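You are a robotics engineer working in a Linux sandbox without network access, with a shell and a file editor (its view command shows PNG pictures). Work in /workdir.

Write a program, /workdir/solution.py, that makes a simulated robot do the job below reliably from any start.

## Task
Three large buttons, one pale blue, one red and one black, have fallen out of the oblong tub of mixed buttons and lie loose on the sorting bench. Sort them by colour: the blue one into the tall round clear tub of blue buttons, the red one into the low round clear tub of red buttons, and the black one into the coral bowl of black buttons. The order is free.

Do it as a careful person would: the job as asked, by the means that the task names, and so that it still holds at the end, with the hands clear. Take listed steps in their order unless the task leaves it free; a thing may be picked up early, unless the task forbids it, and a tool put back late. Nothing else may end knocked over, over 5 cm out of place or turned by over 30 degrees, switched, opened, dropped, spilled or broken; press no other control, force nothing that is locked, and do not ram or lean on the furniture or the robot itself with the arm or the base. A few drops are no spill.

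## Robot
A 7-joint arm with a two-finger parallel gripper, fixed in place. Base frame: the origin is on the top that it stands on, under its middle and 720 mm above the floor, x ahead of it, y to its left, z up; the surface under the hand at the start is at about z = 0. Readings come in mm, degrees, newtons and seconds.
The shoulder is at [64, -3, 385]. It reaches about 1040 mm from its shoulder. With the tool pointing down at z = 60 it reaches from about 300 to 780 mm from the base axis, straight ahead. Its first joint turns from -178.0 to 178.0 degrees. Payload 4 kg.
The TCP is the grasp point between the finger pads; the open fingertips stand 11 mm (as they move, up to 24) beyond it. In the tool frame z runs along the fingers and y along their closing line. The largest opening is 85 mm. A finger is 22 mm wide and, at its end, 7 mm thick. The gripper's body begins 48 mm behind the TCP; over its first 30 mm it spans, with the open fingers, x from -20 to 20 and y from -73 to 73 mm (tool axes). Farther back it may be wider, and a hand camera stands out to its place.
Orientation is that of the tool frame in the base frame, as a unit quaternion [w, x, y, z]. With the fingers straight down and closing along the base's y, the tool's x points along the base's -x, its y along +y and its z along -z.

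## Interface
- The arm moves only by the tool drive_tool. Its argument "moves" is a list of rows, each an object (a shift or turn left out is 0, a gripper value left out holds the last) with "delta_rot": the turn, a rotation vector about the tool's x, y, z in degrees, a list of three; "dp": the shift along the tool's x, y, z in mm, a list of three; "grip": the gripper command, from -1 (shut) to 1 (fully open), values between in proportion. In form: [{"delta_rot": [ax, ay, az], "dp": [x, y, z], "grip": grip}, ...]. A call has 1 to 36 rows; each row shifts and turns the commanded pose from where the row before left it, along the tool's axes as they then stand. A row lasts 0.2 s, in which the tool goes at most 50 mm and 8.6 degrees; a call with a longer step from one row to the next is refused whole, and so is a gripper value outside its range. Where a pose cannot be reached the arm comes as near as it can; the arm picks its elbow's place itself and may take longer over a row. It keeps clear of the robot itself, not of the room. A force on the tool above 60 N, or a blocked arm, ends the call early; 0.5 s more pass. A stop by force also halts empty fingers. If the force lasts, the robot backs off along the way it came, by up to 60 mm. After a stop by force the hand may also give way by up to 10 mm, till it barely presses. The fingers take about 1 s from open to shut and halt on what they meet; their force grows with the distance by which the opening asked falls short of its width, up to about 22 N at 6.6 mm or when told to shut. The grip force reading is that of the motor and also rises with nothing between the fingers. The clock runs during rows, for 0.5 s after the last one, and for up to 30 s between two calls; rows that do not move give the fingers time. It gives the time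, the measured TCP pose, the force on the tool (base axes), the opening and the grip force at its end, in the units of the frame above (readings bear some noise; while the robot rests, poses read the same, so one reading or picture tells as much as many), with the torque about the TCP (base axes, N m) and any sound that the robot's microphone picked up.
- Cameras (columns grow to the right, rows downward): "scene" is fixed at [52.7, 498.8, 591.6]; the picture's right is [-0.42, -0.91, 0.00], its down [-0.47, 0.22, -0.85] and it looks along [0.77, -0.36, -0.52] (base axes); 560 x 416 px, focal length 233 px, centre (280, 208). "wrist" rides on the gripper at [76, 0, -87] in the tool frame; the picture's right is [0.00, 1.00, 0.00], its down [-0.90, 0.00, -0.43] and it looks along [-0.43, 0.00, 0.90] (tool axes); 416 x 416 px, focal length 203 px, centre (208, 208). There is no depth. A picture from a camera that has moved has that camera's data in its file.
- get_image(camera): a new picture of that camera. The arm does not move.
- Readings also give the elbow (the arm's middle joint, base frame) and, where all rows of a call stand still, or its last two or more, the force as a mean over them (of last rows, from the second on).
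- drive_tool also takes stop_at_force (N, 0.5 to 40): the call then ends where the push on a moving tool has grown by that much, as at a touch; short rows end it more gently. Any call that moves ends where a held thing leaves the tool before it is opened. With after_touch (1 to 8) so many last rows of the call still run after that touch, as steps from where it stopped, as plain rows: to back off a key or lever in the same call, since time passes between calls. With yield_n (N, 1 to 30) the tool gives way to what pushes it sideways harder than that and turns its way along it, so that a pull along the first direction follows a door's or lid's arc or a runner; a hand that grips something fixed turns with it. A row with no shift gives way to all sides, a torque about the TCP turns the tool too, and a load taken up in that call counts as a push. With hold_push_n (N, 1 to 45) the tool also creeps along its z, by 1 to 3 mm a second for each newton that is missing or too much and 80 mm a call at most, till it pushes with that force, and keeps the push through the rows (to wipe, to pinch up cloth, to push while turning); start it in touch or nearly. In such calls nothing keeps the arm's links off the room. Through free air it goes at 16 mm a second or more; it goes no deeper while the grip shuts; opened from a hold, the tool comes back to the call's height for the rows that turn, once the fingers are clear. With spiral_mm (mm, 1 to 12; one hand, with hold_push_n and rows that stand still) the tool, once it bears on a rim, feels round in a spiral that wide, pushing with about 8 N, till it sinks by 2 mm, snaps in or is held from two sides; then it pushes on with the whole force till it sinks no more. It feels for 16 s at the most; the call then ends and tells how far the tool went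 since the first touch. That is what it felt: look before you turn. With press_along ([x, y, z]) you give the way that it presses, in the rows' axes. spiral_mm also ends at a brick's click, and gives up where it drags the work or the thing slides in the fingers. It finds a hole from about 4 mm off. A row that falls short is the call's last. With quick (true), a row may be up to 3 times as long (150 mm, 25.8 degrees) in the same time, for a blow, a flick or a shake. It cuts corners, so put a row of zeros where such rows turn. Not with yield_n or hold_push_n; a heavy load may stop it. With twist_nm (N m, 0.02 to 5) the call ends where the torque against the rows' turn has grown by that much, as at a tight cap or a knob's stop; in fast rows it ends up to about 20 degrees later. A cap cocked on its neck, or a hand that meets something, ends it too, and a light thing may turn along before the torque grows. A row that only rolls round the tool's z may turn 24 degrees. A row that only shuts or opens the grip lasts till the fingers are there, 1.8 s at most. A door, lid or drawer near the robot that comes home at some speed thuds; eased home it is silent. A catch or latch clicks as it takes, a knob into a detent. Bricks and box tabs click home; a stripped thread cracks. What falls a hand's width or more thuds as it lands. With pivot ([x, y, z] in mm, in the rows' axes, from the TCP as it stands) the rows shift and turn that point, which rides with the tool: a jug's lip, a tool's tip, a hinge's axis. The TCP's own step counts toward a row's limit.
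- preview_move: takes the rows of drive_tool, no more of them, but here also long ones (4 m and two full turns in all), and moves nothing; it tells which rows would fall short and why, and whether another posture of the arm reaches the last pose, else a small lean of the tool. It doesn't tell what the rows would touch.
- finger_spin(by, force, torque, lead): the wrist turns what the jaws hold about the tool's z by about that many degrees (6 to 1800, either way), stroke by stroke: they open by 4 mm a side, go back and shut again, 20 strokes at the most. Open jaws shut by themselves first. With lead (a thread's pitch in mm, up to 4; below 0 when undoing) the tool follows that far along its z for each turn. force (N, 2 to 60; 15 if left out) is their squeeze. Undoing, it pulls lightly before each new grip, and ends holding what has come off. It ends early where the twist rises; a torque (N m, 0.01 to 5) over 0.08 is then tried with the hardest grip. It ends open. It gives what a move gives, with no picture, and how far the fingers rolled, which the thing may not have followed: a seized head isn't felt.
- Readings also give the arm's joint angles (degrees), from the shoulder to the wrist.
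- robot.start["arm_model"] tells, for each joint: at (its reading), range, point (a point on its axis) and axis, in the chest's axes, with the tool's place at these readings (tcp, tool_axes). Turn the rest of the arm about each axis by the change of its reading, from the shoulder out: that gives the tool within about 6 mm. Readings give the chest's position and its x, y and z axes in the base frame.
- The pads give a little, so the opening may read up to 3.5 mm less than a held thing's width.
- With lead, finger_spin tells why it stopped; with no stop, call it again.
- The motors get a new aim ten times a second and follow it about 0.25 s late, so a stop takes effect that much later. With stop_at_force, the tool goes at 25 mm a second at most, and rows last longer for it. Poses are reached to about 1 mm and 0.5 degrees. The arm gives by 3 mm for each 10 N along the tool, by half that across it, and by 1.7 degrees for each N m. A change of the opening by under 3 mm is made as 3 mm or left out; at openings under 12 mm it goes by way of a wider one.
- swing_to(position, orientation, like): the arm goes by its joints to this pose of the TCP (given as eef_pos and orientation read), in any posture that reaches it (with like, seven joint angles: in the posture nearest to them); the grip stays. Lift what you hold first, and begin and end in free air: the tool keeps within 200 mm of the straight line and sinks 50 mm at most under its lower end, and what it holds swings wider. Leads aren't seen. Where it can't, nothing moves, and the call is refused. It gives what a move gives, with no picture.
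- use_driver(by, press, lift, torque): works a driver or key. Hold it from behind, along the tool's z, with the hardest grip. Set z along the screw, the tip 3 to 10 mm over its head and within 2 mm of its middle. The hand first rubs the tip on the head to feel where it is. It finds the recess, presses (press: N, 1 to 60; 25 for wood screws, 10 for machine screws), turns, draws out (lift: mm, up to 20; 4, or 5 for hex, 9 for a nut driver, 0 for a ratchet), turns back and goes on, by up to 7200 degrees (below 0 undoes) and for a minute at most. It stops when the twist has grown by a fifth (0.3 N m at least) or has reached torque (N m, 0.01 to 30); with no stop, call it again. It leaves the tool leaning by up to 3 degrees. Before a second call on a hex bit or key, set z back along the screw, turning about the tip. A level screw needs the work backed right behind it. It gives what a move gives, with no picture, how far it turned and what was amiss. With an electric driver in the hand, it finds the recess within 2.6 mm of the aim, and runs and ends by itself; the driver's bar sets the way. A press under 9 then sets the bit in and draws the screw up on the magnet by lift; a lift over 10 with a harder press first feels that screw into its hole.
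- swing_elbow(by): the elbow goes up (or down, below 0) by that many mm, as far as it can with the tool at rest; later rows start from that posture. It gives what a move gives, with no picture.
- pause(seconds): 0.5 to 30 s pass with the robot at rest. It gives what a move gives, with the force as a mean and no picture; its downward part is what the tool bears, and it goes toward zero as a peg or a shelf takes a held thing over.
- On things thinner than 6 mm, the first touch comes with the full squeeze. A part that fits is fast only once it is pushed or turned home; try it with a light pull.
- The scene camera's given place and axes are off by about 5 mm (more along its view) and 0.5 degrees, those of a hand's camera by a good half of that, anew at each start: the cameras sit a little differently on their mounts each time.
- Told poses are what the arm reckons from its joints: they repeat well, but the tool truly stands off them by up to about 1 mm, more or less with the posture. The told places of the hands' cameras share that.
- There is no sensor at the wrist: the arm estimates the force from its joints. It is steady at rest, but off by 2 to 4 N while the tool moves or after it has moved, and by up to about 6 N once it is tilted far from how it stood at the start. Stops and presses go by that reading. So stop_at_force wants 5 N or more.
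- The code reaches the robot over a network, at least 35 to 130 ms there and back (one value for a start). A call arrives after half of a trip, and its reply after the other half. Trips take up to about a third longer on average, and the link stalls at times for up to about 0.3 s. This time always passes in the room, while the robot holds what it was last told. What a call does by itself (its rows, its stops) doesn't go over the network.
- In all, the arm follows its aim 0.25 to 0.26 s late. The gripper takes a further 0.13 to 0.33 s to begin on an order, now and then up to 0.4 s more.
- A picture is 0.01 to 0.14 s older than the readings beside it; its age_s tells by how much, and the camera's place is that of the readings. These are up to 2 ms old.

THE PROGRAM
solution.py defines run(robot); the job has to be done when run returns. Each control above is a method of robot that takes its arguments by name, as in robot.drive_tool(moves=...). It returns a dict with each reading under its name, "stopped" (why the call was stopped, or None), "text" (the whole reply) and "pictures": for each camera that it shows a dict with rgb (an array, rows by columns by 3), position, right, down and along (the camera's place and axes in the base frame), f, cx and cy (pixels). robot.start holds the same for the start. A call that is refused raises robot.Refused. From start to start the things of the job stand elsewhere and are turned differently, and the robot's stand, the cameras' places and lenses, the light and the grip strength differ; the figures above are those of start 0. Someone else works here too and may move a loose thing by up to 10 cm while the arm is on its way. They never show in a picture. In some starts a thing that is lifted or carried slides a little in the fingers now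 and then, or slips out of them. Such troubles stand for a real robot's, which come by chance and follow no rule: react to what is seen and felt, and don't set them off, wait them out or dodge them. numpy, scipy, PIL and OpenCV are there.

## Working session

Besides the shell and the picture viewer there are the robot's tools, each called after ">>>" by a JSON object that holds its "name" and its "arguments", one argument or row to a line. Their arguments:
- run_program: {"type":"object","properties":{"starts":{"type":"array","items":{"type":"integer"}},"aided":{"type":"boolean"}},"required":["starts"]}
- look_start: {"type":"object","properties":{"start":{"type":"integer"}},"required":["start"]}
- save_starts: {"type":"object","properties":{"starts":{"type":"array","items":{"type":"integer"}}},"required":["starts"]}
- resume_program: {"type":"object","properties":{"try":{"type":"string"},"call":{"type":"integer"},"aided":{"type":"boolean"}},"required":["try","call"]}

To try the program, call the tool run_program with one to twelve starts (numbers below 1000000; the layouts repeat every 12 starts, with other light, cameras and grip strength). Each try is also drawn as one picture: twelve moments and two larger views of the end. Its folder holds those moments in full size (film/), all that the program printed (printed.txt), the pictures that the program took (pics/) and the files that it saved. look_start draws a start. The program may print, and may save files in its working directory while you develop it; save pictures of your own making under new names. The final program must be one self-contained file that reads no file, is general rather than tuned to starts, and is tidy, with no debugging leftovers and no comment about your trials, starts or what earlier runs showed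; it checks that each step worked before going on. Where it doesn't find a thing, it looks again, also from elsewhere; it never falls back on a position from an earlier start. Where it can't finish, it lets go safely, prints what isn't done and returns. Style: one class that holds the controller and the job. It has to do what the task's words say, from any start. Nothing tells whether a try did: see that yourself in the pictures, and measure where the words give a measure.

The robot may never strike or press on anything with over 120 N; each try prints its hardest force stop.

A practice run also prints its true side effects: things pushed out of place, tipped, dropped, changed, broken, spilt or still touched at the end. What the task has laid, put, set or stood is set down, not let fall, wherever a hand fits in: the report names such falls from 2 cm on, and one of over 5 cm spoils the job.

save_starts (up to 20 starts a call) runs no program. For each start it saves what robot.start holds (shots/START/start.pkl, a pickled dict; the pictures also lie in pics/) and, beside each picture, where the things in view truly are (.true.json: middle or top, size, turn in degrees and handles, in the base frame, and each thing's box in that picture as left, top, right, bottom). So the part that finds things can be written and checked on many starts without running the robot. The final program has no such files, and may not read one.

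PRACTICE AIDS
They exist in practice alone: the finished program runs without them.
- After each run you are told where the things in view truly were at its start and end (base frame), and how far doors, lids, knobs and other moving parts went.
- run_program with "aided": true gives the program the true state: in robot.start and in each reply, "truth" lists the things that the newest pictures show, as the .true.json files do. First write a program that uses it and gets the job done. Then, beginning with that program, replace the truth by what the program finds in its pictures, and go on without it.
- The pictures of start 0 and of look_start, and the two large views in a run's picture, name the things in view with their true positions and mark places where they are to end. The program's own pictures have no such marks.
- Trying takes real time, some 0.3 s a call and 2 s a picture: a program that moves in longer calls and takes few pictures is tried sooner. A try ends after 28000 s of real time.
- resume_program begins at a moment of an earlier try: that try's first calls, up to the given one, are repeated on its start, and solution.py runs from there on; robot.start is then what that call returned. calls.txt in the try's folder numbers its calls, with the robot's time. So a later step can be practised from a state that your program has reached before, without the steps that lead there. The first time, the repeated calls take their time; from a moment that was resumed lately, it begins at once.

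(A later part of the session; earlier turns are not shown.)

>>> {"name": "run_program", "arguments": {
  "starts": [0]
}}

```text
start 0: the program ran to its end; ended at 167 s after 78 calls; force stops 0; side effects: none; picture: runs/007_start0/film.png
truly, at the start (base frame, mm): extra large blue button middle [537.0, 401.0, 2.0], turned -155.0 degrees; tall clear tub middle [607.0, 28.0, 53.0], turned -135.0 degrees; extra large red button middle [332.0, 233.0, 2.0], turned -135.0 degrees; low clear tub middle [510.0, -91.0, 30.0], turned -135.0 degrees; extra large black button middle [399.0, 228.0, 2.0], turned -37.0 degrees; coral bowl middle [391.0, -194.0, 43.0], turned -135.0 degrees
truly, at the end (base frame, mm): extra large blue button middle [605.0, 29.0, 14.0], turned -13.0 degrees; tall clear tub middle [607.0, 28.0, 53.0], turned -135.0 degrees; extra large red button middle [507.0, -84.0, 14.0], turned -22.0 degrees; low clear tub middle [510.0, -91.0, 30.0], turned -135.0 degrees; extra large black button middle [388.0, -190.0, 31.0], turned 73.0 degrees; coral bowl middle [391.0, -194.0, 43.0], turned -135.0 degrees; cut-out letter middle [504.0, -299.0, 6.0], its own corners [[515.0, -280.0, 7.0], [486.0, -286.0, 4.0], [492.0, -318.0, 4.0], [521.0, -312.0, 7.0]], 100% lying open; small clear bag middle [554.0, -193.0, 7.0]; letter backing sheet middle [438.0, -328.0, 5.0], its own corners [[494.0, -290.0, 5.0], [372.0, -318.0, 4.0], [383.0, -366.0, 4.0], [505.0, -338.0, 5.0]], 100% lying open; black roll tail middle [668.0, -275.0, 40.0], its own corners [[661.0, -255.0, 50.0], [693.0, -263.0, 6.0], [691.0, -252.0, 28.0], [651.0, -258.0, 73.0]], 19% lying open; white sticker roll middle [624.0, -288.0, 17.0], turned -135.0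 degrees; torn-off sticker strip middle [617.0, -347.0, 18.0], its own corners [[611.0, -337.0, 4.0], [696.0, -315.0, 4.0], [696.0, -315.0, 31.0], [611.0, -337.0, 31.0]], 15% lying open; lilac paper scrap middle [580.0, -141.0, 4.0], its own corners [[584.0, -132.0, 4.0], [570.0, -140.0, 4.0], [576.0, -150.0, 4.0], [590.0, -142.0, 4.0]], 100% lying open; pale grey paper scrap middle [623.0, -174.0, 4.0], its own corners [[619.0, -165.0, 4.0], [615.0, -179.0, 4.0], [627.0, -182.0, 4.0], [631.0, -168.0, 4.0]], 100% lying open; black sticker roll middle [674.0, -263.0, 17.0], turned -135.0 degrees; sticker backing scrap middle [568.0, -409.0, 5.0], its own corners [[569.0, -385.0, 4.0], [545.0, -417.0, 4.0], [567.0, -434.0, 4.0], [591.0, -402.0, 4.0]], 100% lying open
truly, parts that move: spiral notebook cover turns from 0 (shut) to 178 (open) degrees: -0 at the start, -0 to -0 on the way, -0 at the end
tall tub at [608.  31.]
low tub at [513. -90.]
oblong tub at [375.  31.]
coral bowl at [ 391. -192.]
blue disc at [536.  400.9  -2.8], quality 0.95
gripped on ground at 0.1, opening 19.2
let go in the tall tub at [606.2  28.7  40.5]
red disc at [331.7 233.    5. ], quality 0.94
gripped on ground at -0.1, opening 20.0
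let go in the low tub at [508.5 -91.5  41.6]
black disc at [398.1 228.    3.8], quality 0.95
gripped on ground at -0.2, opening 19.6
let go in the coral bowl at [ 389.3 -194.2   51.1]
blue button: in the tall tub
red button: in the low tub
black button: in the coral bowl
```

View /workdir/runs/007_start0/film.png

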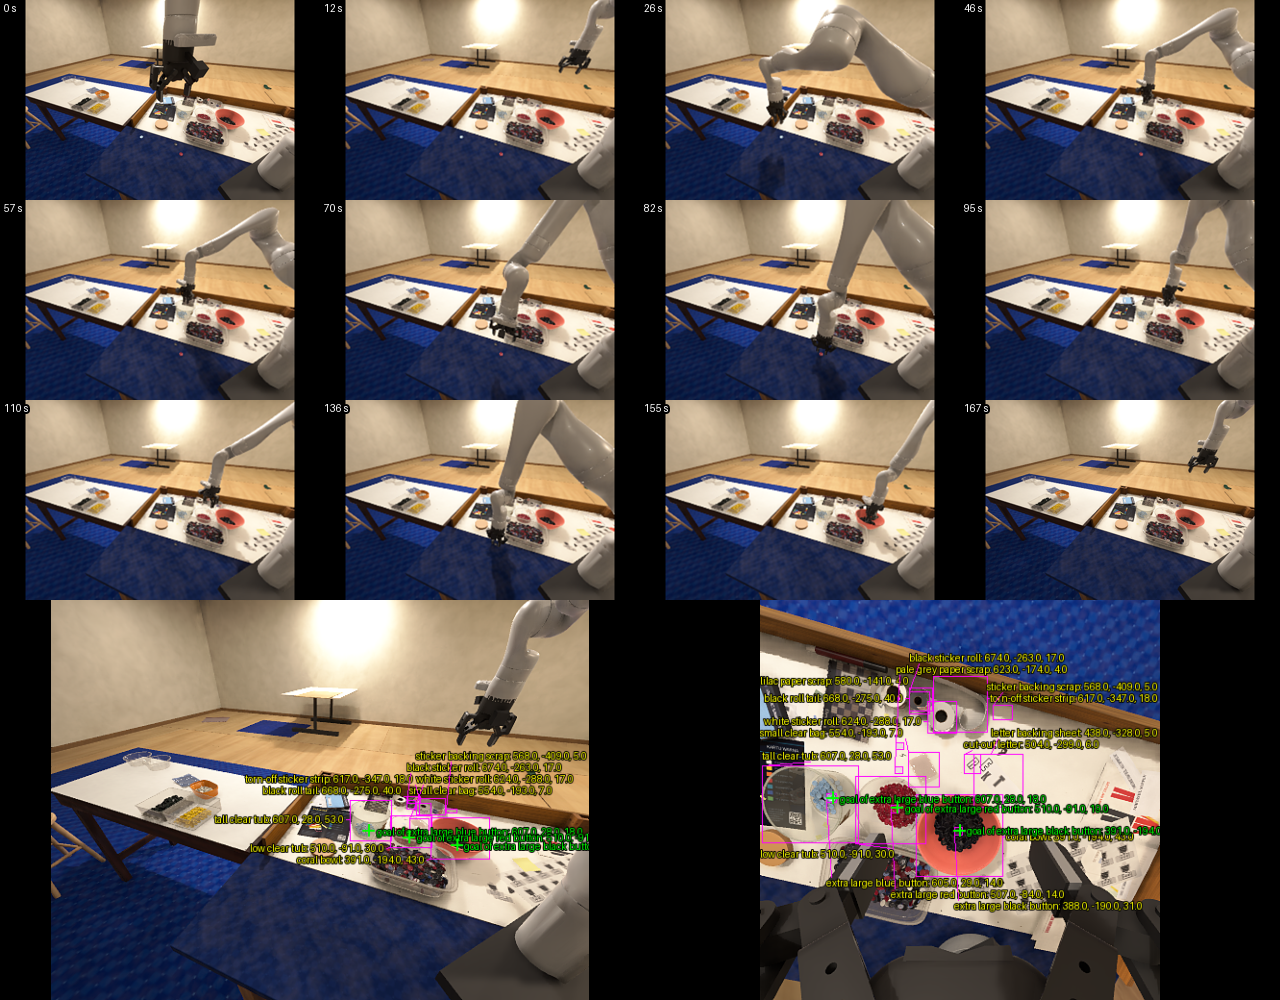

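```bash
cd /workdir; cat runs/007_start0/calls.txt | cut -c1-170; ls runs/007_start0 runs/007_start0/pics | head -60
```

```text
1 7.0 s swing_to
2 7.1 s get_image
3 9.6 s swing_to
4 9.8 s get_image
5 12.2 s swing_to
6 12.3 s get_image
7 20.2 s drive_tool
8 20.3 s get_image
9 23.6 s drive_tool
10 23.7 s get_image
11 26.2 s drive_tool
12 27.0 s drive_tool
13 32.4 s drive_tool
14 35.1 s drive_tool
15 35.9 s drive_tool
16 37.3 s drive_tool
17 38.5 s drive_tool
18 42.5 s drive_tool
19 42.6 s get_image
20 45.6 s drive_tool
21 45.8 s get_image
22 46.6 s drive_tool
23 51.2 s drive_tool
24 53.5 s drive_tool
25 54.7 s drive_tool
26 56.6 s drive_tool
27 59.2 s drive_tool
28 60.8 s drive_tool
29 64.7 s swing_to
30 64.8 s get_image
31 70.2 s drive_tool
32 70.3 s get_image
33 73.3 s drive_tool
34 73.4 s get_image
35 75.9 s drive_tool
36 76.7 s drive_tool
37 81.7 s drive_tool
38 85.0 s drive_tool
39 85.8 s drive_tool
40 87.0 s drive_tool
41 88.3 s drive_tool
42 94.8 s drive_tool
43 95.0 s get_image
44 98.0 s drive_tool
45 98.1 s get_image
46 98.9 s drive_tool
47 103.3 s drive_tool
48 105.5 s drive_tool
49 106.8 s drive_tool
50 108.0 s drive_tool
51 109.8 s drive_tool
52 111.3 s drive_tool
53 115.0 s swing_to
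54 115.1 s get_image
55 120.9 s drive_tool
56 121.0 s get_image
57 124.0 s drive_tool
58 124.2 s get_image
59 126.7 s drive_tool
60 127.5 s drive_tool
61 132.5 s drive_tool
62 135.9 s drive_tool
63 136.7 s drive_tool
64 138.1 s drive_tool
65 139.3 s drive_tool
66 146.6 s drive_tool
67 146.7 s get_image
68 149.6 s drive_tool
69 149.7 s get_image
70 150.7 s drive_tool
71 154.9 s drive_tool
72 156.9 s drive_tool
73 158.1 s drive_tool
74 159.3 s drive_tool
75 161.2 s drive_tool
76 162.6 s drive_tool
77 167.2 s swing_to
78 167.3 s get_image
runs/007_start0:
calls.txt
film
film.png
pics
printed.txt
solution.py

runs/007_start0/pics:
000_scene.json
000_scene.png
000_wrist.json
000_wrist.png
003_wrist.json
003_wrist.png
005_wrist.json
005_wrist.png
008_wrist.json
008_wrist.png
011_wrist.json
011_wrist.png
013_wrist.json
013_wrist.png
025_wrist.json
025_wrist.png
028_wrist.json
028_wrist.png
040_wrist.json
040_wrist.png
043_wrist.json
043_wrist.png
045_wrist.json
045_wrist.png
058_wrist.json
058_wrist.png
060_wrist.json
060_wrist.png
071_wrist.json
071_wrist.png
074_wrist.json
074_wrist.png
076_wrist.json
076_wrist.png
088_wrist.json
088_wrist.png
090_wrist.json
090_wrist.png
101_wrist.json
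101_wrist.png
```

>>> {"name": "run_program", "arguments": {
  "starts": [1,2,3,4,5,6,7,8,9,10,11]
}}

```text
start 1: the program ran to its end; ended at 163 s after 77 calls; force stops 0; side effects: none; picture: runs/008_start1/film.png
truly, at the start (base frame, mm): extra large blue button middle [564.0, 348.0, 2.0], turned -38.0 degrees; tall clear tub middle [677.0, 28.0, 53.0], turned -135.0 degrees; extra large red button middle [431.0, 224.0, 2.0], turned 173.0 degrees; low clear tub middle [581.0, -90.0, 30.0], turned -135.0 degrees; extra large black button middle [496.0, 233.0, 2.0], turned 180.0 degrees; coral bowl middle [462.0, -194.0, 43.0], turned -135.0 degrees; oblong clear tub middle [453.0, 30.0, 34.0], turned -137.0 degrees; peach lid middle [650.0, 238.0, 12.0], turned -135.0 degrees
truly, at the end (base frame, mm): extra large blue button middle [677.0, 26.0, 12.0], turned -123.0 degrees; tall clear tub middle [677.0, 28.0, 53.0], turned -135.0 degrees; extra large red button middle [577.0, -84.0, 14.0], turned -62.0 degrees; low clear tub middle [581.0, -90.0, 30.0], turned -135.0 degrees; extra large black button middle [460.0, -197.0, 32.0], turned -73.0 degrees; coral bowl middle [462.0, -194.0, 43.0], turned -135.0 degrees; cut-out letter middle [574.0, -299.0, 6.0], its own corners [[586.0, -280.0, 7.0], [557.0, -286.0, 4.0], [563.0, -318.0, 4.0], [592.0, -312.0, 7.0]], 100% lying open; letter backing sheet middle [509.0, -328.0, 5.0], its own corners [[564.0, -289.0, 5.0], [443.0, -318.0, 4.0], [454.0, -366.0, 4.0], [576.0, -338.0, 5.0]], 100% lying open; small clear bag middle [625.0, -193.0, 7.0]; lilac paper scrap middle [650.0, -141.0, 4.0], its own corners [[654.0, -132.0, 4.0], [640.0, -140.0, 4.0], [646.0, -150.0,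 4.0], [660.0, -142.0, 4.0]], 100% lying open; white sticker roll middle [694.0, -288.0, 17.0], turned -135.0 degrees; black roll tail middle [739.0, -275.0, 40.0], its own corners [[731.0, -254.0, 50.0], [764.0, -263.0, 6.0], [761.0, -252.0, 28.0], [721.0, -258.0, 73.0]], 19% lying open; pale grey paper scrap middle [694.0, -173.0, 4.0], its own corners [[690.0, -165.0, 4.0], [686.0, -179.0, 4.0], [698.0, -182.0, 4.0], [701.0, -168.0, 4.0]], 100% lying open; torn-off sticker strip middle [688.0, -347.0, 18.0], its own corners [[681.0, -337.0, 4.0], [767.0, -315.0, 4.0], [767.0, -315.0, 31.0], [681.0, -337.0, 31.0]], 15% lying open; oblong clear tub middle [453.0, 30.0, 34.0], turned -137.0 degrees; cut-out transfer middle [292.0, -165.0, 5.0], its own corners [[290.0, -129.0, 4.0], [256.0, -164.0, 6.0], [306.0, -188.0, 4.0], [314.0, -179.0, 4.0]], 100% lying open
truly, parts that move: spiral notebook cover turns from 0 (shut) to 178 (open) degrees: -0 at the start, -0 to -0 on the way, -0 at the end
tall tub at [678.  28.]
low tub at [583. -89.]
coral bowl at [ 462. -197.]
oblong tub at [455.  34.]
blue disc at [564.5 347.2  -2.6], quality 0.91
gripped on ground at 0.1, opening 19.6
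the blue button left the fingers at [678.  28. 151.]; looking for it
red disc at [431.4 222.8   3.7], quality 0.92
gripped on ground at 0.0, opening 19.6
let go in the low tub at [580.7 -91.6  41.3]
black disc at [496.1 232.1   3. ], quality 0.95
gripped on ground at -0.0, opening 19.2
let go in the coral bowl at [ 461.3 -194.4   50.5]
blue button: in the tall tub
red button: in the low tub
black button: in the coral bowl

start 2: the program ran to its end; ended at 164 s after 78 calls; force stops 0; side effects: none; picture: runs/008_start2/film.png
truly, at the start (base frame, mm): extra large blue button middle [547.0, 309.0, 2.0], turned 42.0 degrees; tall clear tub middle [677.0, 28.0, 53.0], turned -135.0 degrees; extra large red button middle [437.0, 207.0, 2.0], turned 114.0 degrees; low clear tub middle [581.0, -90.0, 30.0], turned -135.0 degrees; extra large black button middle [578.0, 198.0, 6.0], turned 9.0 degrees; coral bowl middle [462.0, -194.0, 43.0], turned -135.0 degrees; oblong clear tub middle [453.0, 30.0, 34.0], turned -137.0 degrees; cut-out transfer middle [292.0, -165.0, 5.0], its own corners [[290.0, -129.0, 4.0], [256.0, -164.0, 6.0], [306.0, -188.0, 4.0], [314.0, -179.0, 4.0]], 100% lying open; oblong transfer offcut middle [264.0, -161.0, 5.0], its own corners [[271.0, -132.0, 4.0], [236.0, -170.0, 4.0], [256.0, -189.0, 4.0], [292.0, -151.0, 4.0]], 100% lying open
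truly, at the end (base frame, mm): extra large blue button middle [677.0, 29.0, 14.0], turned -164.0 degrees; tall clear tub middle [677.0, 28.0, 53.0], turned -135.0 degrees; extra large red button middle [581.0, -84.0, 13.0], turned -130.0 degrees; low clear tub middle [581.0, -90.0, 30.0], turned -135.0 degrees; extra large black button middle [462.0, -192.0, 32.0], turned 149.0 degrees; coral bowl middle [462.0, -194.0, 43.0], turned -135.0 degrees; cut-out letter middle [574.0, -299.0, 6.0], its own corners [[586.0, -280.0, 7.0], [557.0, -286.0, 4.0], [563.0, -318.0, 4.0], [592.0, -312.0, 7.0]], 100% lying open; letter backing sheet middle [509.0, -328.0, 5.0], its own corners [[564.0, -289.0, 5.0], [443.0, -318.0, 4.0], [454.0, -366.0, 4.0], [576.0, -338.0, 5.0]], 100% lying open; small clear bag middle [625.0, -193.0, 7.0]; lilac paper scrap middle [650.0, -141.0, 4.0], its own corners [[654.0, -132.0, 4.0], [640.0, -140.0, 4.0], [646.0, -150.0, 4.0], [660.0, -142.0, 4.0]], 100% lying open; white sticker roll middle [694.0, -288.0, 17.0], turned -135.0 degrees; black roll tail middle [739.0, -275.0, 40.0], its own corners [[731.0, -254.0, 50.0], [764.0, -263.0, 6.0], [761.0, -252.0, 28.0], [721.0, -258.0, 73.0]], 19% lying open; pale grey paper scrap middle [694.0, -173.0, 4.0], its own corners [[690.0, -165.0, 4.0], [686.0, -179.0, 4.0], [698.0, -182.0, 4.0], [701.0, -168.0, 4.0]], 100% lying open; torn-off sticker strip middle [688.0, -347.0, 18.0], its own corners [[681.0, -337.0, 4.0], [767.0, -315.0, 4.0], [767.0, -315.0, 31.0], [681.0, -337.0, 31.0]], 15% lying open; oblong clear tub middle [453.0, 30.0, 34.0], turned -137.0 degrees; cut-out transfer middle [292.0, -165.0, 5.0], its own corners [[290.0, -129.0, 4.0], [256.0, -164.0, 6.0], [306.0, -188.0, 4.0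], [314.0, -179.0, 4.0]], 100% lying open
tall tub at [675.  30.]
low tub at [579. -87.]
coral bowl at [ 460. -196.]
oblong tub at [464.  23.]
blue disc at [546.8 309.2   7.7], quality 0.99
gripped on ground at 0.0, opening 19.7
let go in the tall tub at [677.8  29.2  39.9]
red disc at [437.  206.7   3.7], quality 0.94
gripped on ground at 0.1, opening 20.0
let go in the low tub at [581.7 -89.6  41.8]
black disc at [578.3 198.8   6.9], quality 0.89
gripped on ground at 3.9, opening 19.7
let go in the coral bowl at [ 462.3 -193.    50.6]
blue button: in the tall tub
red button: in the low tub
black button: in the coral bowl

start 3: the program ran to its end; ended at 186 s after 93 calls; force stops 0; side effects: none; picture: runs/008_start3/film.png
truly, at the start (base frame, mm): extra large blue button middle [426.0, 372.0, 2.0], turned -82.0 degrees; tall clear tub middle [677.0, 28.0, 53.0], turned -135.0 degrees; extra large red button middle [377.0, 294.0, 2.0], turned 14.0 degrees; low clear tub middle [581.0, -90.0, 30.0], turned -135.0 degrees; extra large black button middle [501.0, 274.0, 2.0], turned 70.0 degrees; coral bowl middle [462.0, -194.0, 43.0], turned -135.0 degrees; peach lid middle [650.0, 238.0, 12.0], turned -135.0 degrees; yellow paper scrap middle [613.0, 126.0, 4.0], its own corners [[609.0, 135.0, 4.0], [605.0, 120.0, 4.0], [617.0, 117.0, 4.0], [621.0, 132.0, 4.0]], 100% lying open; oblong clear tub middle [453.0, 30.0, 34.0], turned -137.0 degrees
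truly, at the end (base frame, mm): extra large blue button middle [675.0, 28.0, 13.0], turned 31.0 degrees; tall clear tub middle [677.0, 28.0, 53.0], turned -135.0 degrees; extra large red button middle [580.0, -83.0, 14.0], turned 132.0 degrees; low clear tub middle [581.0, -90.0, 30.0], turned -135.0 degrees; extra large black button middle [457.0, -202.0, 30.0], turned -84.0 degrees; coral bowl middle [462.0, -194.0, 43.0], turned -135.0 degrees; cut-out letter middle [574.0, -299.0, 6.0], its own corners [[586.0, -280.0, 7.0], [557.0, -286.0, 4.0], [563.0, -318.0, 4.0], [592.0, -312.0, 7.0]], 100% lying open; letter backing sheet middle [509.0, -328.0, 5.0], its own corners [[564.0, -289.0, 5.0], [443.0, -318.0, 4.0], [454.0, -366.0, 4.0], [576.0, -338.0, 5.0]], 100% lying open; small clear bag middle [625.0, -193.0, 7.0]; lilac paper scrap middle [650.0, -141.0, 4.0], its own corners [[654.0, -132.0, 4.0], [640.0, -140.0, 4.0], [646.0, -150.0, 4.0], [660.0, -142.0, 4.0]], 100% lying open; white sticker roll middle [694.0, -288.0, 17.0], turned -135.0 degrees; black roll tail middle [739.0, -275.0, 40.0], its own corners [[731.0, -254.0, 50.0], [764.0, -263.0, 6.0], [761.0, -252.0, 28.0], [721.0, -258.0, 73.0]], 19% lying open; pale grey paper scrap middle [694.0, -173.0, 4.0], its own corners [[690.0, -165.0, 4.0], [686.0, -179.0, 4.0], [698.0, -182.0, 4.0], [701.0, -168.0, 4.0]], 100% lying open; torn-off sticker strip middle [688.0, -347.0, 18.0], its own corners [[681.0, -337.0, 4.0], [767.0, -315.0, 4.0], [767.0, -315.0, 31.0], [681.0, -337.0, 31.0]], 15% lying open; oblong clear tub middle [453.0, 30.0, 34.0], turned -137.0 degrees; cut-out transfer middle [292.0, -165.0, 5.0], its own corners [[290.0, -129.0, 4.0], [256.0, -164.0, 6.0], [306.0, -188.0, 4.0],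 [314.0, -179.0, 4.0]], 100% lying open
truly, parts that move: spiral notebook cover turns from 0 (shut) to 178 (open) degrees: -0 at the start, -0 to -0 on the way, -0 at the end; large catalogue cover turns from 0 (shut) to 178 (open) degrees: -0 at the start, -0 to -0 on the way, -0 at the end
tall tub at [680.  31.]
low tub at [554. -83.]
coral bowl at [ 461. -193.]
oblong tub at [464.  13.]
blue disc at [424.5 372.   -2.5], quality 0.99
gripped on ground at 0.1, opening 19.6
let go in the tall tub at [676.8  29.1  40.6]
red disc at [376.2 293.8   4.5], quality 0.93
gripped on ground at 0.0, opening 20.0
let go in the low tub at [579.6 -90.1  41.6]
black disc at [499.5 274.8   4.2], quality 0.77
gripped on ground at 0.4, opening 19.6
the black button left the fingers at [263. -55. 151.]; looking for it
black disc at [195.5 -21.9   3.4], quality 0.83
gripped on ground at 0.1, opening 19.6
let go in the coral bowl at [ 460.1 -192.7   50.7]
blue button: in the tall tub
red button: in the low tub
black button: in the coral bowl

start 4: the program ran to its end; ended at 217 s after 119 calls; force stops 0; side effects: none; picture: runs/008_start4/film.png
truly, at the start (base frame, mm): extra large blue button middle [498.0, 386.0, 2.0], turned 149.0 degrees; tall clear tub middle [607.0, 28.0, 53.0], turned -135.0 degrees; extra large red button middle [351.0, 190.0, 2.0], turned -146.0 degrees; low clear tub middle [510.0, -90.0, 30.0], turned -135.0 degrees; extra large black button middle [414.0, 232.0, 2.0], turned 130.0 degrees; coral bowl middle [391.0, -194.0, 43.0], turned -135.0 degrees; peach lid middle [580.0, 238.0, 12.0], turned -135.0 degrees; yellow paper scrap middle [542.0, 126.0, 4.0], its own corners [[538.0, 135.0, 4.0], [534.0, 120.0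, 4.0], [546.0, 117.0, 4.0], [550.0, 132.0, 4.0]], 100% lying open; oblong clear tub middle [382.0, 30.0, 34.0], turned -137.0 degrees
truly, at the end (base frame, mm): tall clear tub middle [607.0, 28.0, 53.0], turned -135.0 degrees; low clear tub middle [510.0, -90.0, 30.0], turned -135.0 degrees; coral bowl middle [391.0, -194.0, 43.0], turned -135.0 degrees; transfer sheet middle [142.0, -381.0, 8.0], its own corners [[84.0, -199.0, 4.0], [30.0, -535.0, 10.0], [199.0, -563.0, 7.0], [254.0, -226.0, 4.0]], 100% lying open; yellow note middle [236.0, -361.0, 6.0], its own corners [[220.0, -325.0, 5.0], [200.0, -377.0, 8.0], [252.0, -397.0, 9.0], [272.0, -345.0, 7.0]], 100% lying open; polo shirt flyer middle [35.0, -395.0, 9.0], its own corners [[-18.0, -207.0, 9.0], [-157.0, -362.0, 9.0], [89.0, -582.0, 9.0], [228.0, -427.0, 8.0]], 100% lying open; apron flyer middle [34.0, -389.0, 9.0], its own corners [[-1.0, -197.0, 9.0], [-154.0, -338.0, 8.0], [69.0, -581.0, 9.0], [222.0, -440.0, 8.0]], 100% lying open; track suit flyer middle [37.0, -404.0, 9.0], its own corners [[-5.0, -214.0, 9.0], [-153.0, -360.0, 9.0], [78.0, -595.0, 9.0], [227.0, -449.0, 9.0]], 100% lying open; blank grey slip middle [35.0, -308.0, 11.0], its own corners [[46.0, -280.0, 10.0], [9.0, -322.0, 10.0], [24.0, -336.0, 10.0], [62.0, -294.0, 10.0]], 100% lying open; pointed transfer offcut middle [195.0, -210.0, 4.0], its own corners [[191.0, -192.0, 4.0], [191.0, -192.0, 4.0], [194.0, -226.0, 4.0], [211.0, -214.0, 4.0]], 100% lying open; narrow label slip middle [24.0, -486.0, 10.0], its own corners [[2.0, -452.0, 10.0], [-14.0, -475.0, 10.0], [45.0, -520.0, 9.0], [62.0, -497.0, 10.0]], 100% lying open; oblong transfer offcut middle [193.0, -161.0, 5.0], its own corners [[201.0, -132.0, 4.0], [165.0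, -170.0, 4.0], [186.0, -189.0, 4.0], [221.0, -151.0, 4.0]], 100% lying open; cut-out transfer middle [221.0, -165.0, 5.0], its own corners [[220.0, -129.0, 4.0], [185.0, -164.0, 6.0], [235.0, -188.0, 4.0], [244.0, -179.0, 4.0]], 100% lying open; small catalogue cover middle [219.0, -585.0, 7.0], turned to -0.0 degrees (shut 0.0, open 178.0); small catalogue middle [219.0, -585.0, 5.0], turned -136.0 degrees; wide label slip middle [225.0, -627.0, 8.0], its own corners [[203.0, -567.0, 7.0], [161.0, -623.0, 7.0], [247.0, -688.0, 6.0], [289.0, -632.0, 7.0]], 100% lying open
truly, parts that move: spiral notebook cover turns from 0 (shut) to 178 (open) degrees: -0 at the start, -0 to -0 on the way, -0 at the end; large catalogue cover turns from 0 (shut) to 178 (open) degrees: -0 at the start, -0 to -0 on the way, -0 at the end; small catalogue cover turns from 0 (shut) to 178 (open) degrees: -0 at the start, -0 to -0 on the way, -0 at the end
tall tub at [608.  27.]
low tub at [513. -93.]
oblong tub at [377.  28.]
coral bowl at [ 389. -198.]
blue disc at [497.6 386.    0.8], quality 0.95
gripped on ground at 0.1, opening 19.5
let go in the tall tub at [605.9  28.5  39.4]
red disc at [351.7 190.1   3.5], quality 0.91
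gripped on ground at 0.1, opening 20.1
the red button left the fingers at [599. 205. 149.]; looking for it
red disc at [585.2 257.9  23.5], quality 0.88
gripped on ground at 19.8, opening 20.1
let go in the low tub at [510.1 -90.5  42.2]
black disc at [414.3 231.9   3. ], quality 0.91
gripped on ground at 0.0, opening 19.5
the black button left the fingers at [ 390. -193.  103.]; looking for it
black disc at [ 168.3 -254.     5.1], quality 0.29
black disc at [ 214.7 -311.5    5.7], quality 0.33
black disc at [ 159.5 -307.2    8.6], quality 0.31
black disc at [ 223.4 -258.6    4.9], quality 0.33
black disc at [ 225.7 -168.6    4.8], quality 0.30
black disc at [ 150.8 -360.3   10.1], quality 0.32
blue button: in the tall tub
red button: in the low tub
black button: in the coral bowl

start 5: the program ran to its end; ended at 164 s after 78 calls; force stops 0; side effects: none; picture: runs/008_start5/film.png
truly, at the start (base frame, mm): extra large blue button middle [476.0, 424.0, 2.0], turned 91.0 degrees; tall clear tub middle [677.0, 28.0, 53.0], turned -135.0 degrees; extra large red button middle [370.0, 279.0, 2.0], turned -4.0 degrees; low clear tub middle [581.0, -90.0, 30.0], turned -135.0 degrees; extra large black button middle [515.0, 290.0, 2.0], turned -138.0 degrees; coral bowl middle [462.0, -194.0, 43.0], turned -135.0 degrees
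truly, at the end (base frame, mm): extra large blue button middle [677.0, 28.0, 14.0], turned -133.0 degrees; tall clear tub middle [677.0, 28.0, 53.0], turned -135.0 degrees; extra large red button middle [582.0, -87.0, 14.0], turned 113.0 degrees; low clear tub middle [581.0, -90.0, 30.0], turned -135.0 degrees; extra large black button middle [463.0, -191.0, 32.0], turned -17.0 degrees; coral bowl middle [462.0, -194.0, 43.0], turned -135.0 degrees; cut-out letter middle [574.0, -299.0, 6.0], its own corners [[586.0, -280.0, 7.0], [557.0, -286.0, 4.0], [563.0, -318.0, 4.0], [592.0, -312.0, 7.0]], 100% lying open; letter backing sheet middle [509.0, -328.0, 5.0], its own corners [[564.0, -289.0, 5.0], [443.0, -318.0, 4.0], [454.0, -366.0, 4.0], [576.0, -338.0, 5.0]], 100% lying open; small clear bag middle [625.0, -193.0, 7.0]; lilac paper scrap middle [650.0, -141.0, 4.0], its own corners [[654.0, -132.0, 4.0], [640.0, -140.0, 4.0], [646.0, -150.0, 4.0], [660.0, -142.0, 4.0]], 100% lying open; white sticker roll middle [694.0, -288.0, 17.0], turned -135.0 degrees; black roll tail middle [739.0, -275.0, 40.0], its own corners [[731.0, -254.0, 50.0], [764.0, -263.0, 6.0], [761.0, -252.0, 28.0], [721.0, -258.0, 73.0]], 19% lying open; pale grey paper scrap middle [694.0, -173.0, 4.0], its own corners [[690.0, -165.0, 4.0], [686.0, -179.0, 4.0], [698.0, -182.0, 4.0], [701.0, -168.0, 4.0]], 100% lying open; torn-off sticker strip middle [688.0, -347.0, 18.0], its own corners [[681.0, -337.0, 4.0], [767.0, -315.0, 4.0], [767.0, -315.0, 31.0], [681.0, -337.0, 31.0]], 15% lying open; oblong clear tub middle [453.0, 30.0, 34.0], turned -137.0 degrees; cut-out transfer middle [292.0, -165.0, 5.0], its own corners [[290.0, -129.0, 4.0], [256.0, -164.0, 6.0], [306.0, -188.0, 4.0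], [314.0, -179.0, 4.0]], 100% lying open
truly, parts that move: spiral notebook cover turns from 0 (shut) to 178 (open) degrees: -0 at the start, -0 to -0 on the way, -0 at the end
tall tub at [678.  29.]
low tub at [581. -91.]
coral bowl at [ 459. -192.]
oblong tub at [445.  29.]
blue disc at [4.765e+02 4.244e+02 2.000e-01], quality 1.00
gripped on ground at 0.5, opening 19.2
let go in the tall tub at [677.9  28.6  40.2]
red disc at [370.5 280.1   6.6], quality 0.88
gripped on ground at 0.0, opening 19.2
let go in the low tub at [581.8 -91.1  41.6]
black disc at [514.8 290.8   5.1], quality 0.88
gripped on ground at 0.2, opening 19.6
let go in the coral bowl at [ 462.3 -193.6   50.4]
blue button: in the tall tub
red button: in the low tub
black button: in the coral bowl

start 6: the program ran to its end; ended at 162 s after 78 calls; force stops 0; side effects: none; picture: runs/008_start6/film.png
truly, at the start (base frame, mm): extra large blue button middle [327.0, -333.0, -6.0], turned 101.0 degrees; tall clear tub middle [501.0, 59.0, 45.0], turned 0.0 degrees; extra large red button middle [541.0, -365.0, -6.0], turned 29.0 degrees; low clear tub middle [654.0, 74.0, 22.0], turned 0.0 degrees; extra large black button middle [445.0, -193.0, -2.0], turned -27.0 degrees; coral bowl middle [811.0, 64.0, 35.0], turned 0.0 degrees
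truly, at the end (base frame, mm): extra large blue button middle [501.0, 62.0, 6.0], turned -21.0 degrees; tall clear tub middle [501.0, 59.0, 45.0], turned 0.0 degrees; extra large red button middle [651.0, 72.0, 6.0], turned -117.0 degrees; low clear tub middle [653.0, 74.0, 22.0], turned 0.0 degrees; extra large black button middle [809.0, 71.0, 21.0], turned 162.0 degrees; coral bowl middle [810.0, 64.0, 35.0], turned 0.0 degrees; yellow paper scrap middle [478.0, -56.0, -4.0], its own corners [[474.0, -64.0, -4.0], [487.0, -57.0, -4.0], [481.0, -47.0, -4.0], [468.0, -54.0, -4.0]], 100% lying open; oblong clear tub middle [659.0, -101.0, 26.0], turned -2.0 degrees; lilac paper scrap middle [640.0, 159.0, -4.0], its own corners [[631.0, 156.0, -4.0], [646.0, 152.0, -4.0], [649.0, 163.0, -4.0], [634.0, 167.0, -4.0]], 100% lying open; pale grey paper scrap middle [632.0, 213.0, -4.0], its own corners [[629.0, 205.0, -4.0], [641.0, 212.0, -4.0], [635.0, 222.0, -4.0], [623.0, 215.0, -4.0]], 100% lying open; small clear bag middle [695.0, 178.0, -1.0]; peach lid middle [372.0, -108.0, 4.0], turned 0.0 degrees; black ink brochure middle [334.0, 51.0, -3.0], its own corners [[248.0, -67.0, -4.0], [444.0, -45.0, -4.0], [420.0, 169.0, -3.0], [224.0, 147.0, -3.0]], 100% lying open; yellow paper strip middle [325.0, 22.0, -1.0], its own corners [[304.0, 30.0, -2.0], [344.0, 9.0, -1.0], [347.0, 13.0, -1.0], [306.0, 35.0, -3.0]], 100% lying open; brown roll tail middle [589.0, 314.0, 32.0], its own corners [[611.0, 340.0, -2.0], [605.0, 296.0, 42.0], [599.0, 288.0, 65.0], [621.0, 338.0, 21.0]], 20% lying open; spiral notebook cover middle [511.0, 274.0, 3.0], turned to -0.0 degrees (shut 0.0, open 178.0)
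truly, parts that move: spiral notebook cover turns from 0 (shut) to 178 (open) degrees: -0 at the start, -0 to -0 on the way, -0 at the end
low tub at [653.  73.]
oblong tub at [ 653. -105.]
tall tub at [499.  55.]
coral bowl at [802.  60.]
blue disc at [ 326.9 -332.4    5.4], quality 0.99
gripped on ground at -7.6, opening 20.0
let go in the tall tub at [501.   60.7  32.2]
red disc at [ 540.8 -364.7   -5.2], quality 0.96
gripped on ground at -7.8, opening 20.0
let go in the low tub at [654.1  73.8  34.8]
black disc at [ 4.442e+02 -1.929e+02 -2.000e-01], quality 0.96
gripped on ground at -3.8, opening 20.0
let go in the coral bowl at [807.8  63.7  42.2]
blue button: in the tall tub
red button: in the low tub
black button: in the coral bowl

start 7: the program ran to its end; ended at 217 s after 104 calls; force stops 0; side effects: none; picture: runs/008_start7/film.png
truly, at the start (base frame, mm): extra large blue button middle [546.0, 375.0, 2.0], turned 148.0 degrees; tall clear tub middle [642.0, 64.0, 53.0], turned -135.0 degrees; extra large red button middle [327.0, 346.0, 2.0], turned -119.0 degrees; low clear tub middle [545.0, -55.0, 30.0], turned -135.0 degrees; extra large black button middle [466.0, 274.0, 2.0], turned 101.0 degrees; coral bowl middle [427.0, -159.0, 43.0], turned -135.0 degrees; cut-out letter middle [539.0, -264.0, 6.0], its own corners [[550.0, -245.0, 7.0], [521.0, -251.0, 4.0], [527.0, -282.0, 4.0], [557.0, -276.0, 7.0]], 100% lying open; letter backing sheet middle [474.0, -293.0, 5.0], its own corners [[529.0, -254.0, 5.0], [407.0, -282.0, 4.0], [419.0, -331.0, 4.0], [540.0, -303.0, 5.0]], 100% lying open; small clear bag middle [589.0, -158.0, 7.0]; white sticker roll middle [659.0, -253.0, 17.0], turned -135.0 degrees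; torn-off sticker strip middle [652.0, -311.0, 18.0], its own corners [[646.0, -302.0, 4.0], [732.0, -279.0, 4.0], [732.0, -279.0, 31.0], [646.0, -302.0, 31.0]], 15% lying open; black roll tail middle [704.0, -239.0, 40.0], its own corners [[696.0, -219.0, 50.0], [729.0, -227.0, 6.0], [726.0, -217.0, 28.0], [686.0, -223.0, 73.0]], 19% lying open; sticker backing scrap middle [603.0, -374.0, 5.0], its own corners [[604.0, -350.0, 4.0], [580.0, -382.0, 4.0], [602.0, -398.0, 4.0], [626.0, -366.0, 4.0]], 100% lying open; lilac paper scrap middle [615.0, -105.0, 4.0], its own corners [[619.0, -96.0, 4.0], [605.0, -104.0, 4.0], [611.0, -115.0, 4.0], [625.0, -107.0, 4.0]], 100% lying open; black sticker roll middle [709.0, -227.0, 17.0], turned -135.0 degrees; yellow note middle [272.0, -326.0, 6.0], its own corners [[256.0, -290.0, 5.0], [236.0, -342.0, 8.0], [288.0, -362.0, 9.0], [308.0, -309.0, 7.0]], 100% lying open
truly, at the end (base frame, mm): extra large blue button middle [643.0, 64.0, 14.0], turned -82.0 degrees; tall clear tub middle [642.0, 64.0, 53.0], turned -135.0 degrees; extra large red button middle [548.0, -49.0, 14.0], turned 4.0 degrees; low clear tub middle [545.0, -55.0, 30.0], turned -135.0 degrees; extra large black button middle [433.0, -156.0, 29.0], turned 0.0 degrees; coral bowl middle [427.0, -159.0, 43.0], turned -135.0 degrees; cut-out letter middle [539.0, -264.0, 6.0], its own corners [[550.0, -245.0, 7.0], [521.0, -251.0, 4.0], [527.0, -282.0, 4.0], [557.0, -276.0, 7.0]], 100% lying open; small clear bag middle [589.0, -158.0, 7.0]; letter backing sheet middle [474.0, -293.0, 5.0], its own corners [[529.0, -254.0, 5.0], [407.0, -282.0, 4.0], [419.0, -331.0, 4.0], [540.0, -303.0, 5.0]], 100% lying open; black roll tail middle [704.0, -239.0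, 40.0], its own corners [[696.0, -219.0, 50.0], [729.0, -227.0, 6.0], [726.0, -217.0, 28.0], [686.0, -223.0, 73.0]], 19% lying open; white sticker roll middle [659.0, -253.0, 17.0], turned -135.0 degrees; lilac paper scrap middle [615.0, -105.0, 4.0], its own corners [[619.0, -96.0, 4.0], [605.0, -104.0, 4.0], [611.0, -115.0, 4.0], [625.0, -107.0, 4.0]], 100% lying open; torn-off sticker strip middle [652.0, -311.0, 18.0], its own corners [[646.0, -302.0, 4.0], [732.0, -279.0, 4.0], [732.0, -279.0, 31.0], [646.0, -302.0, 31.0]], 15% lying open; pale grey paper scrap middle [658.0, -138.0, 4.0], its own corners [[654.0, -130.0, 4.0], [651.0, -143.0, 4.0], [662.0, -146.0, 4.0], [666.0, -133.0, 4.0]], 100% lying open; black sticker roll middle [709.0, -227.0, 17.0], turned -135.0 degrees; brown roll tail middle [760.0, -179.0, 40.0], its own corners [[763.0, -213.0, 6.0], [736.0, -177.0, 50.0], [734.0, -167.0, 73.0], [754.0, -218.0, 29.0]], 20% lying open
truly, parts that move: spiral notebook cover turns from 0 (shut) to 178 (open) degrees: -0 at the start, -0 to -0 on the way, -0 at the end
tall tub at [646.  61.]
low tub at [548. -59.]
coral bowl at [ 426. -162.]
oblong tub at [425.  57.]
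blue disc at [546.7 374.6  -4.2], quality 0.94
gripped on ground at -0.2, opening 19.5
let go in the tall tub at [643.2  64.5  40.1]
red disc at [327.8 345.7   3.9], quality 0.94
gripped on ground at -0.1, opening 19.5
let go in the low tub at [546.8 -55.   41.3]
black disc at [465.9 273.9   2.3], quality 0.94
gripped on ground at 0.0, opening 19.9
the black button left the fingers at [ 523. -209.  152.]; looking for it
black disc at [ 528.6 -200.     7.3], quality 0.82
the grip found no button (opening 0.0)
black disc at [ 527.6 -194.7    9. ], quality 0.84
gripped on ground at 3.7, opening 19.1
let go in the coral bowl at [ 425.7 -157.9   50.7]
blue button: in the tall tub
red button: in the low tub
black button: in the coral bowl

start 8: the program ran to its end; ended at 163 s after 78 calls; force stops 0; side effects: none; picture: runs/008_start8/film.png
truly, at the start (base frame, mm): tall clear tub middle [677.0, 28.0, 53.0], turned -135.0 degrees; low clear tub middle [581.0, -90.0, 30.0], turned -135.0 degrees; coral bowl middle [462.0, -194.0, 43.0], turned -135.0 degrees; letter backing sheet middle [509.0, -328.0, 5.0], its own corners [[564.0, -289.0, 5.0], [443.0, -318.0, 4.0], [454.0, -366.0, 4.0], [576.0, -338.0, 5.0]], 100% lying open; cut-out letter middle [574.0, -299.0, 6.0], its own corners [[586.0, -280.0, 7.0], [557.0, -286.0, 4.0], [563.0, -318.0, 4.0], [592.0, -312.0, 7.0]], 100% lying open; yellow note middle [307.0, -361.0, 6.0], its own corners [[291.0, -325.0, 5.0], [271.0, -377.0, 8.0], [323.0, -397.0, 9.0], [343.0, -345.0, 7.0]], 100% lying open; small clear bag middle [625.0, -193.0, 7.0]; torn-off sticker strip middle [688.0, -347.0, 18.0], its own corners [[681.0, -337.0, 4.0], [767.0, -315.0, 4.0], [767.0, -315.0, 31.0],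 [681.0, -337.0, 31.0]], 15% lying open; white sticker roll middle [694.0, -288.0, 17.0], turned -135.0 degrees; pointed transfer offcut middle [266.0, -210.0, 4.0], its own corners [[262.0, -192.0, 4.0], [262.0, -192.0, 4.0], [265.0, -226.0, 4.0], [282.0, -214.0, 4.0]], 100% lying open; cut-out transfer middle [292.0, -165.0, 5.0], its own corners [[290.0, -129.0, 4.0], [256.0, -164.0, 6.0], [306.0, -188.0, 4.0], [314.0, -179.0, 4.0]], 100% lying open; sticker backing scrap middle [639.0, -409.0, 5.0], its own corners [[640.0, -385.0, 4.0], [616.0, -417.0, 4.0], [637.0, -433.0, 4.0], [661.0, -401.0, 4.0]], 100% lying open; black roll tail middle [739.0, -275.0, 40.0], its own corners [[731.0, -254.0, 50.0], [764.0, -263.0, 6.0], [761.0, -252.0, 28.0], [721.0, -258.0, 73.0]], 19% lying open; oblong transfer offcut middle [264.0, -161.0, 5.0], its own corners [[271.0, -132.0, 4.0], [236.0, -170.0, 4.0], [256.0, -189.0, 4.0], [292.0, -151.0, 4.0]], 100% lying open; black sticker roll middle [744.0, -263.0, 17.0], turned -135.0 degrees; transfer sheet middle [213.0, -381.0, 8.0], its own corners [[155.0, -199.0, 4.0], [100.0, -535.0, 10.0], [270.0, -563.0, 7.0], [325.0, -226.0, 4.0]], 100% lying open
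truly, at the end (base frame, mm): extra large blue button middle [677.0, 28.0, 14.0], turned 156.0 degrees; tall clear tub middle [677.0, 28.0, 53.0], turned -135.0 degrees; extra large red button middle [578.0, -83.0, 14.0], turned -142.0 degrees; low clear tub middle [581.0, -90.0, 30.0], turned -135.0 degrees; extra large black button middle [464.0, -188.0, 31.0], turned 18.0 degrees; coral bowl middle [462.0, -194.0, 43.0], turned -135.0 degrees; cut-out letter middle [574.0, -299.0, 6.0], its own corners [[586.0, -280.0, 7.0], [557.0, -286.0, 4.0], [563.0, -318.0, 4.0], [592.0, -312.0, 7.0]], 100% lying open; letter backing sheet middle [509.0, -328.0, 5.0], its own corners [[564.0, -289.0, 5.0], [443.0, -318.0, 4.0], [454.0, -366.0, 4.0], [576.0, -338.0, 5.0]], 100% lying open; small clear bag middle [625.0, -193.0, 7.0]; lilac paper scrap middle [650.0, -141.0, 4.0], its own corners [[654.0, -132.0, 4.0], [640.0, -140.0, 4.0], [646.0, -150.0, 4.0], [660.0, -142.0, 4.0]], 100% lying open; white sticker roll middle [694.0, -288.0, 17.0], turned -135.0 degrees; black roll tail middle [739.0, -275.0, 40.0], its own corners [[731.0, -254.0, 50.0], [764.0, -263.0, 6.0], [761.0, -252.0, 28.0], [721.0, -258.0, 73.0]], 19% lying open; pale grey paper scrap middle [694.0, -173.0, 4.0], its own corners [[690.0, -165.0, 4.0], [686.0, -179.0, 4.0], [698.0, -182.0, 4.0], [701.0, -168.0, 4.0]], 100% lying open; torn-off sticker strip middle [688.0, -347.0, 18.0], its own corners [[681.0, -337.0, 4.0], [767.0, -315.0, 4.0], [767.0, -315.0, 31.0], [681.0, -337.0, 31.0]], 15% lying open; oblong clear tub middle [453.0, 30.0, 34.0], turned -137.0 degrees; cut-out transfer middle [292.0, -165.0, 5.0], its own corners [[290.0, -129.0, 4.0], [256.0, -164.0, 6.0], [306.0, -188.0, 4.0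], [314.0, -179.0, 4.0]], 100% lying open
truly, parts that move: spiral notebook cover turns from 0 (shut) to 178 (open) degrees: -0 at the start, -0 to -0 on the way, -0 at the end
tall tub at [679.  28.]
low tub at [582. -91.]
coral bowl at [ 461. -196.]
oblong tub at [447.  32.]
blue disc at [ 5.407e+02  4.296e+02 -1.000e-01], quality 1.00
gripped on ground at -0.1, opening 20.0
let go in the tall tub at [677.2  29.2  39.5]
red disc at [390.  274.8   4.2], quality 0.99
gripped on ground at 0.0, opening 19.6
let go in the low tub at [580.8 -90.3  41.7]
black disc at [492.9 228.6   4.7], quality 0.94
gripped on ground at 0.1, opening 19.6
let go in the coral bowl at [ 460.3 -193.4   50.2]
blue button: in the tall tub
red button: in the low tub
black button: in the coral bowl

start 9: the program ran to its end; ended at 160 s after 79 calls; force stops 0; side effects: none; picture: runs/008_start9/film.png
truly, at the start (base frame, mm): extra large blue button middle [531.0, 431.0, 2.0], turned -151.0 degrees; tall clear tub middle [677.0, 99.0, 53.0], turned -135.0 degrees; extra large red button middle [356.0, 383.0, 2.0], turned -79.0 degrees; low clear tub middle [581.0, -20.0, 30.0], turned -135.0 degrees; extra large black button middle [502.0, 305.0, 2.0], turned -78.0 degrees; coral bowl middle [462.0, -123.0, 43.0], turned -135.0 degrees
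truly, at the end (base frame, mm): extra large blue button middle [677.0, 97.0, 14.0], turned -6.0 degrees; tall clear tub middle [677.0, 99.0, 53.0], turned -135.0 degrees; extra large red button middle [583.0, -13.0, 14.0], turned 28.0 degrees; low clear tub middle [581.0, -20.0, 30.0], turned -135.0 degrees; coral bowl middle [462.0, -123.0, 43.0], turned -135.0 degrees; cut-out letter middle [574.0, -228.0, 6.0], its own corners [[586.0, -210.0, 7.0], [557.0, -216.0, 4.0], [563.0, -247.0, 4.0], [592.0, -241.0, 7.0]], 100% lying open; small clear bag middle [625.0, -122.0, 7.0]; letter backing sheet middle [509.0, -257.0, 5.0], its own corners [[564.0, -219.0, 5.0], [443.0, -247.0, 4.0], [454.0, -296.0, 4.0], [576.0, -268.0, 5.0]], 100% lying open; lilac paper scrap middle [650.0, -70.0, 4.0], its own corners [[654.0, -61.0, 4.0], [640.0, -69.0, 4.0], [646.0, -79.0, 4.0], [660.0, -71.0, 4.0]], 100% lying open; black roll tail middle [739.0, -204.0, 40.0], its own corners [[731.0, -184.0, 50.0], [764.0, -192.0, 6.0], [761.0, -182.0, 28.0], [721.0, -187.0, 73.0]], 19% lying open; white sticker roll middle [694.0, -218.0, 17.0], turned -135.0 degrees; pale grey paper scrap middle [694.0, -103.0, 4.0], its own corners [[690.0, -95.0, 4.0], [686.0, -108.0, 4.0], [698.0, -111.0, 4.0], [701.0, -98.0, 4.0]], 100% lying open; torn-off sticker strip middle [687.0, -276.0, 18.0], its own corners [[681.0, -267.0, 4.0], [767.0, -244.0, 4.0], [767.0, -244.0, 31.0], [681.0, -267.0, 31.0]], 15% lying open; black sticker roll middle [744.0, -192.0, 17.0], turned -135.0 degrees; brown roll tail middle [796.0, -144.0, 40.0], its own corners [[798.0, -178.0, 6.0], [771.0, -142.0, 50.0], [770.0, -132.0, 73.0], [790.0, -183.0, 29.0]], 20% lying open; sticker backing scrap middle [639.0, -339.0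, 5.0], its own corners [[640.0, -315.0, 4.0], [616.0, -347.0, 4.0], [637.0, -363.0, 4.0], [661.0, -331.0, 4.0]], 100% lying open
truly, parts that move: spiral notebook cover turns from 0 (shut) to 178 (open) degrees: -0 at the start, -0 to -0 on the way, -0 at the end
tall tub at [677.  98.]
low tub at [582. -20.]
coral bowl at [ 463. -122.]
oblong tub at [448. 100.]
blue disc at [531.5 429.6   3.1], quality 1.00
gripped on ground at 0.3, opening 19.2
let go in the tall tub at [676.7  99.   39. ]
red disc at [356.  381.8   3.5], quality 0.95
gripped on ground at 0.1, opening 19.6
let go in the low tub at [580.7 -21.   41.2]
black disc at [501.7 304.6   3.5], quality 0.95
gripped on ground at 0.5, opening 20.0
let go in the coral bowl at [ 460.  -124.4   50.1]
blue button: in the tall tub
red button: in the low tub
black button: in the coral bowl

start 10: the program ran to its end; ended at 1077 s after 615 calls; force stops 0; side effects: none; picture: runs/008_start10/film.png
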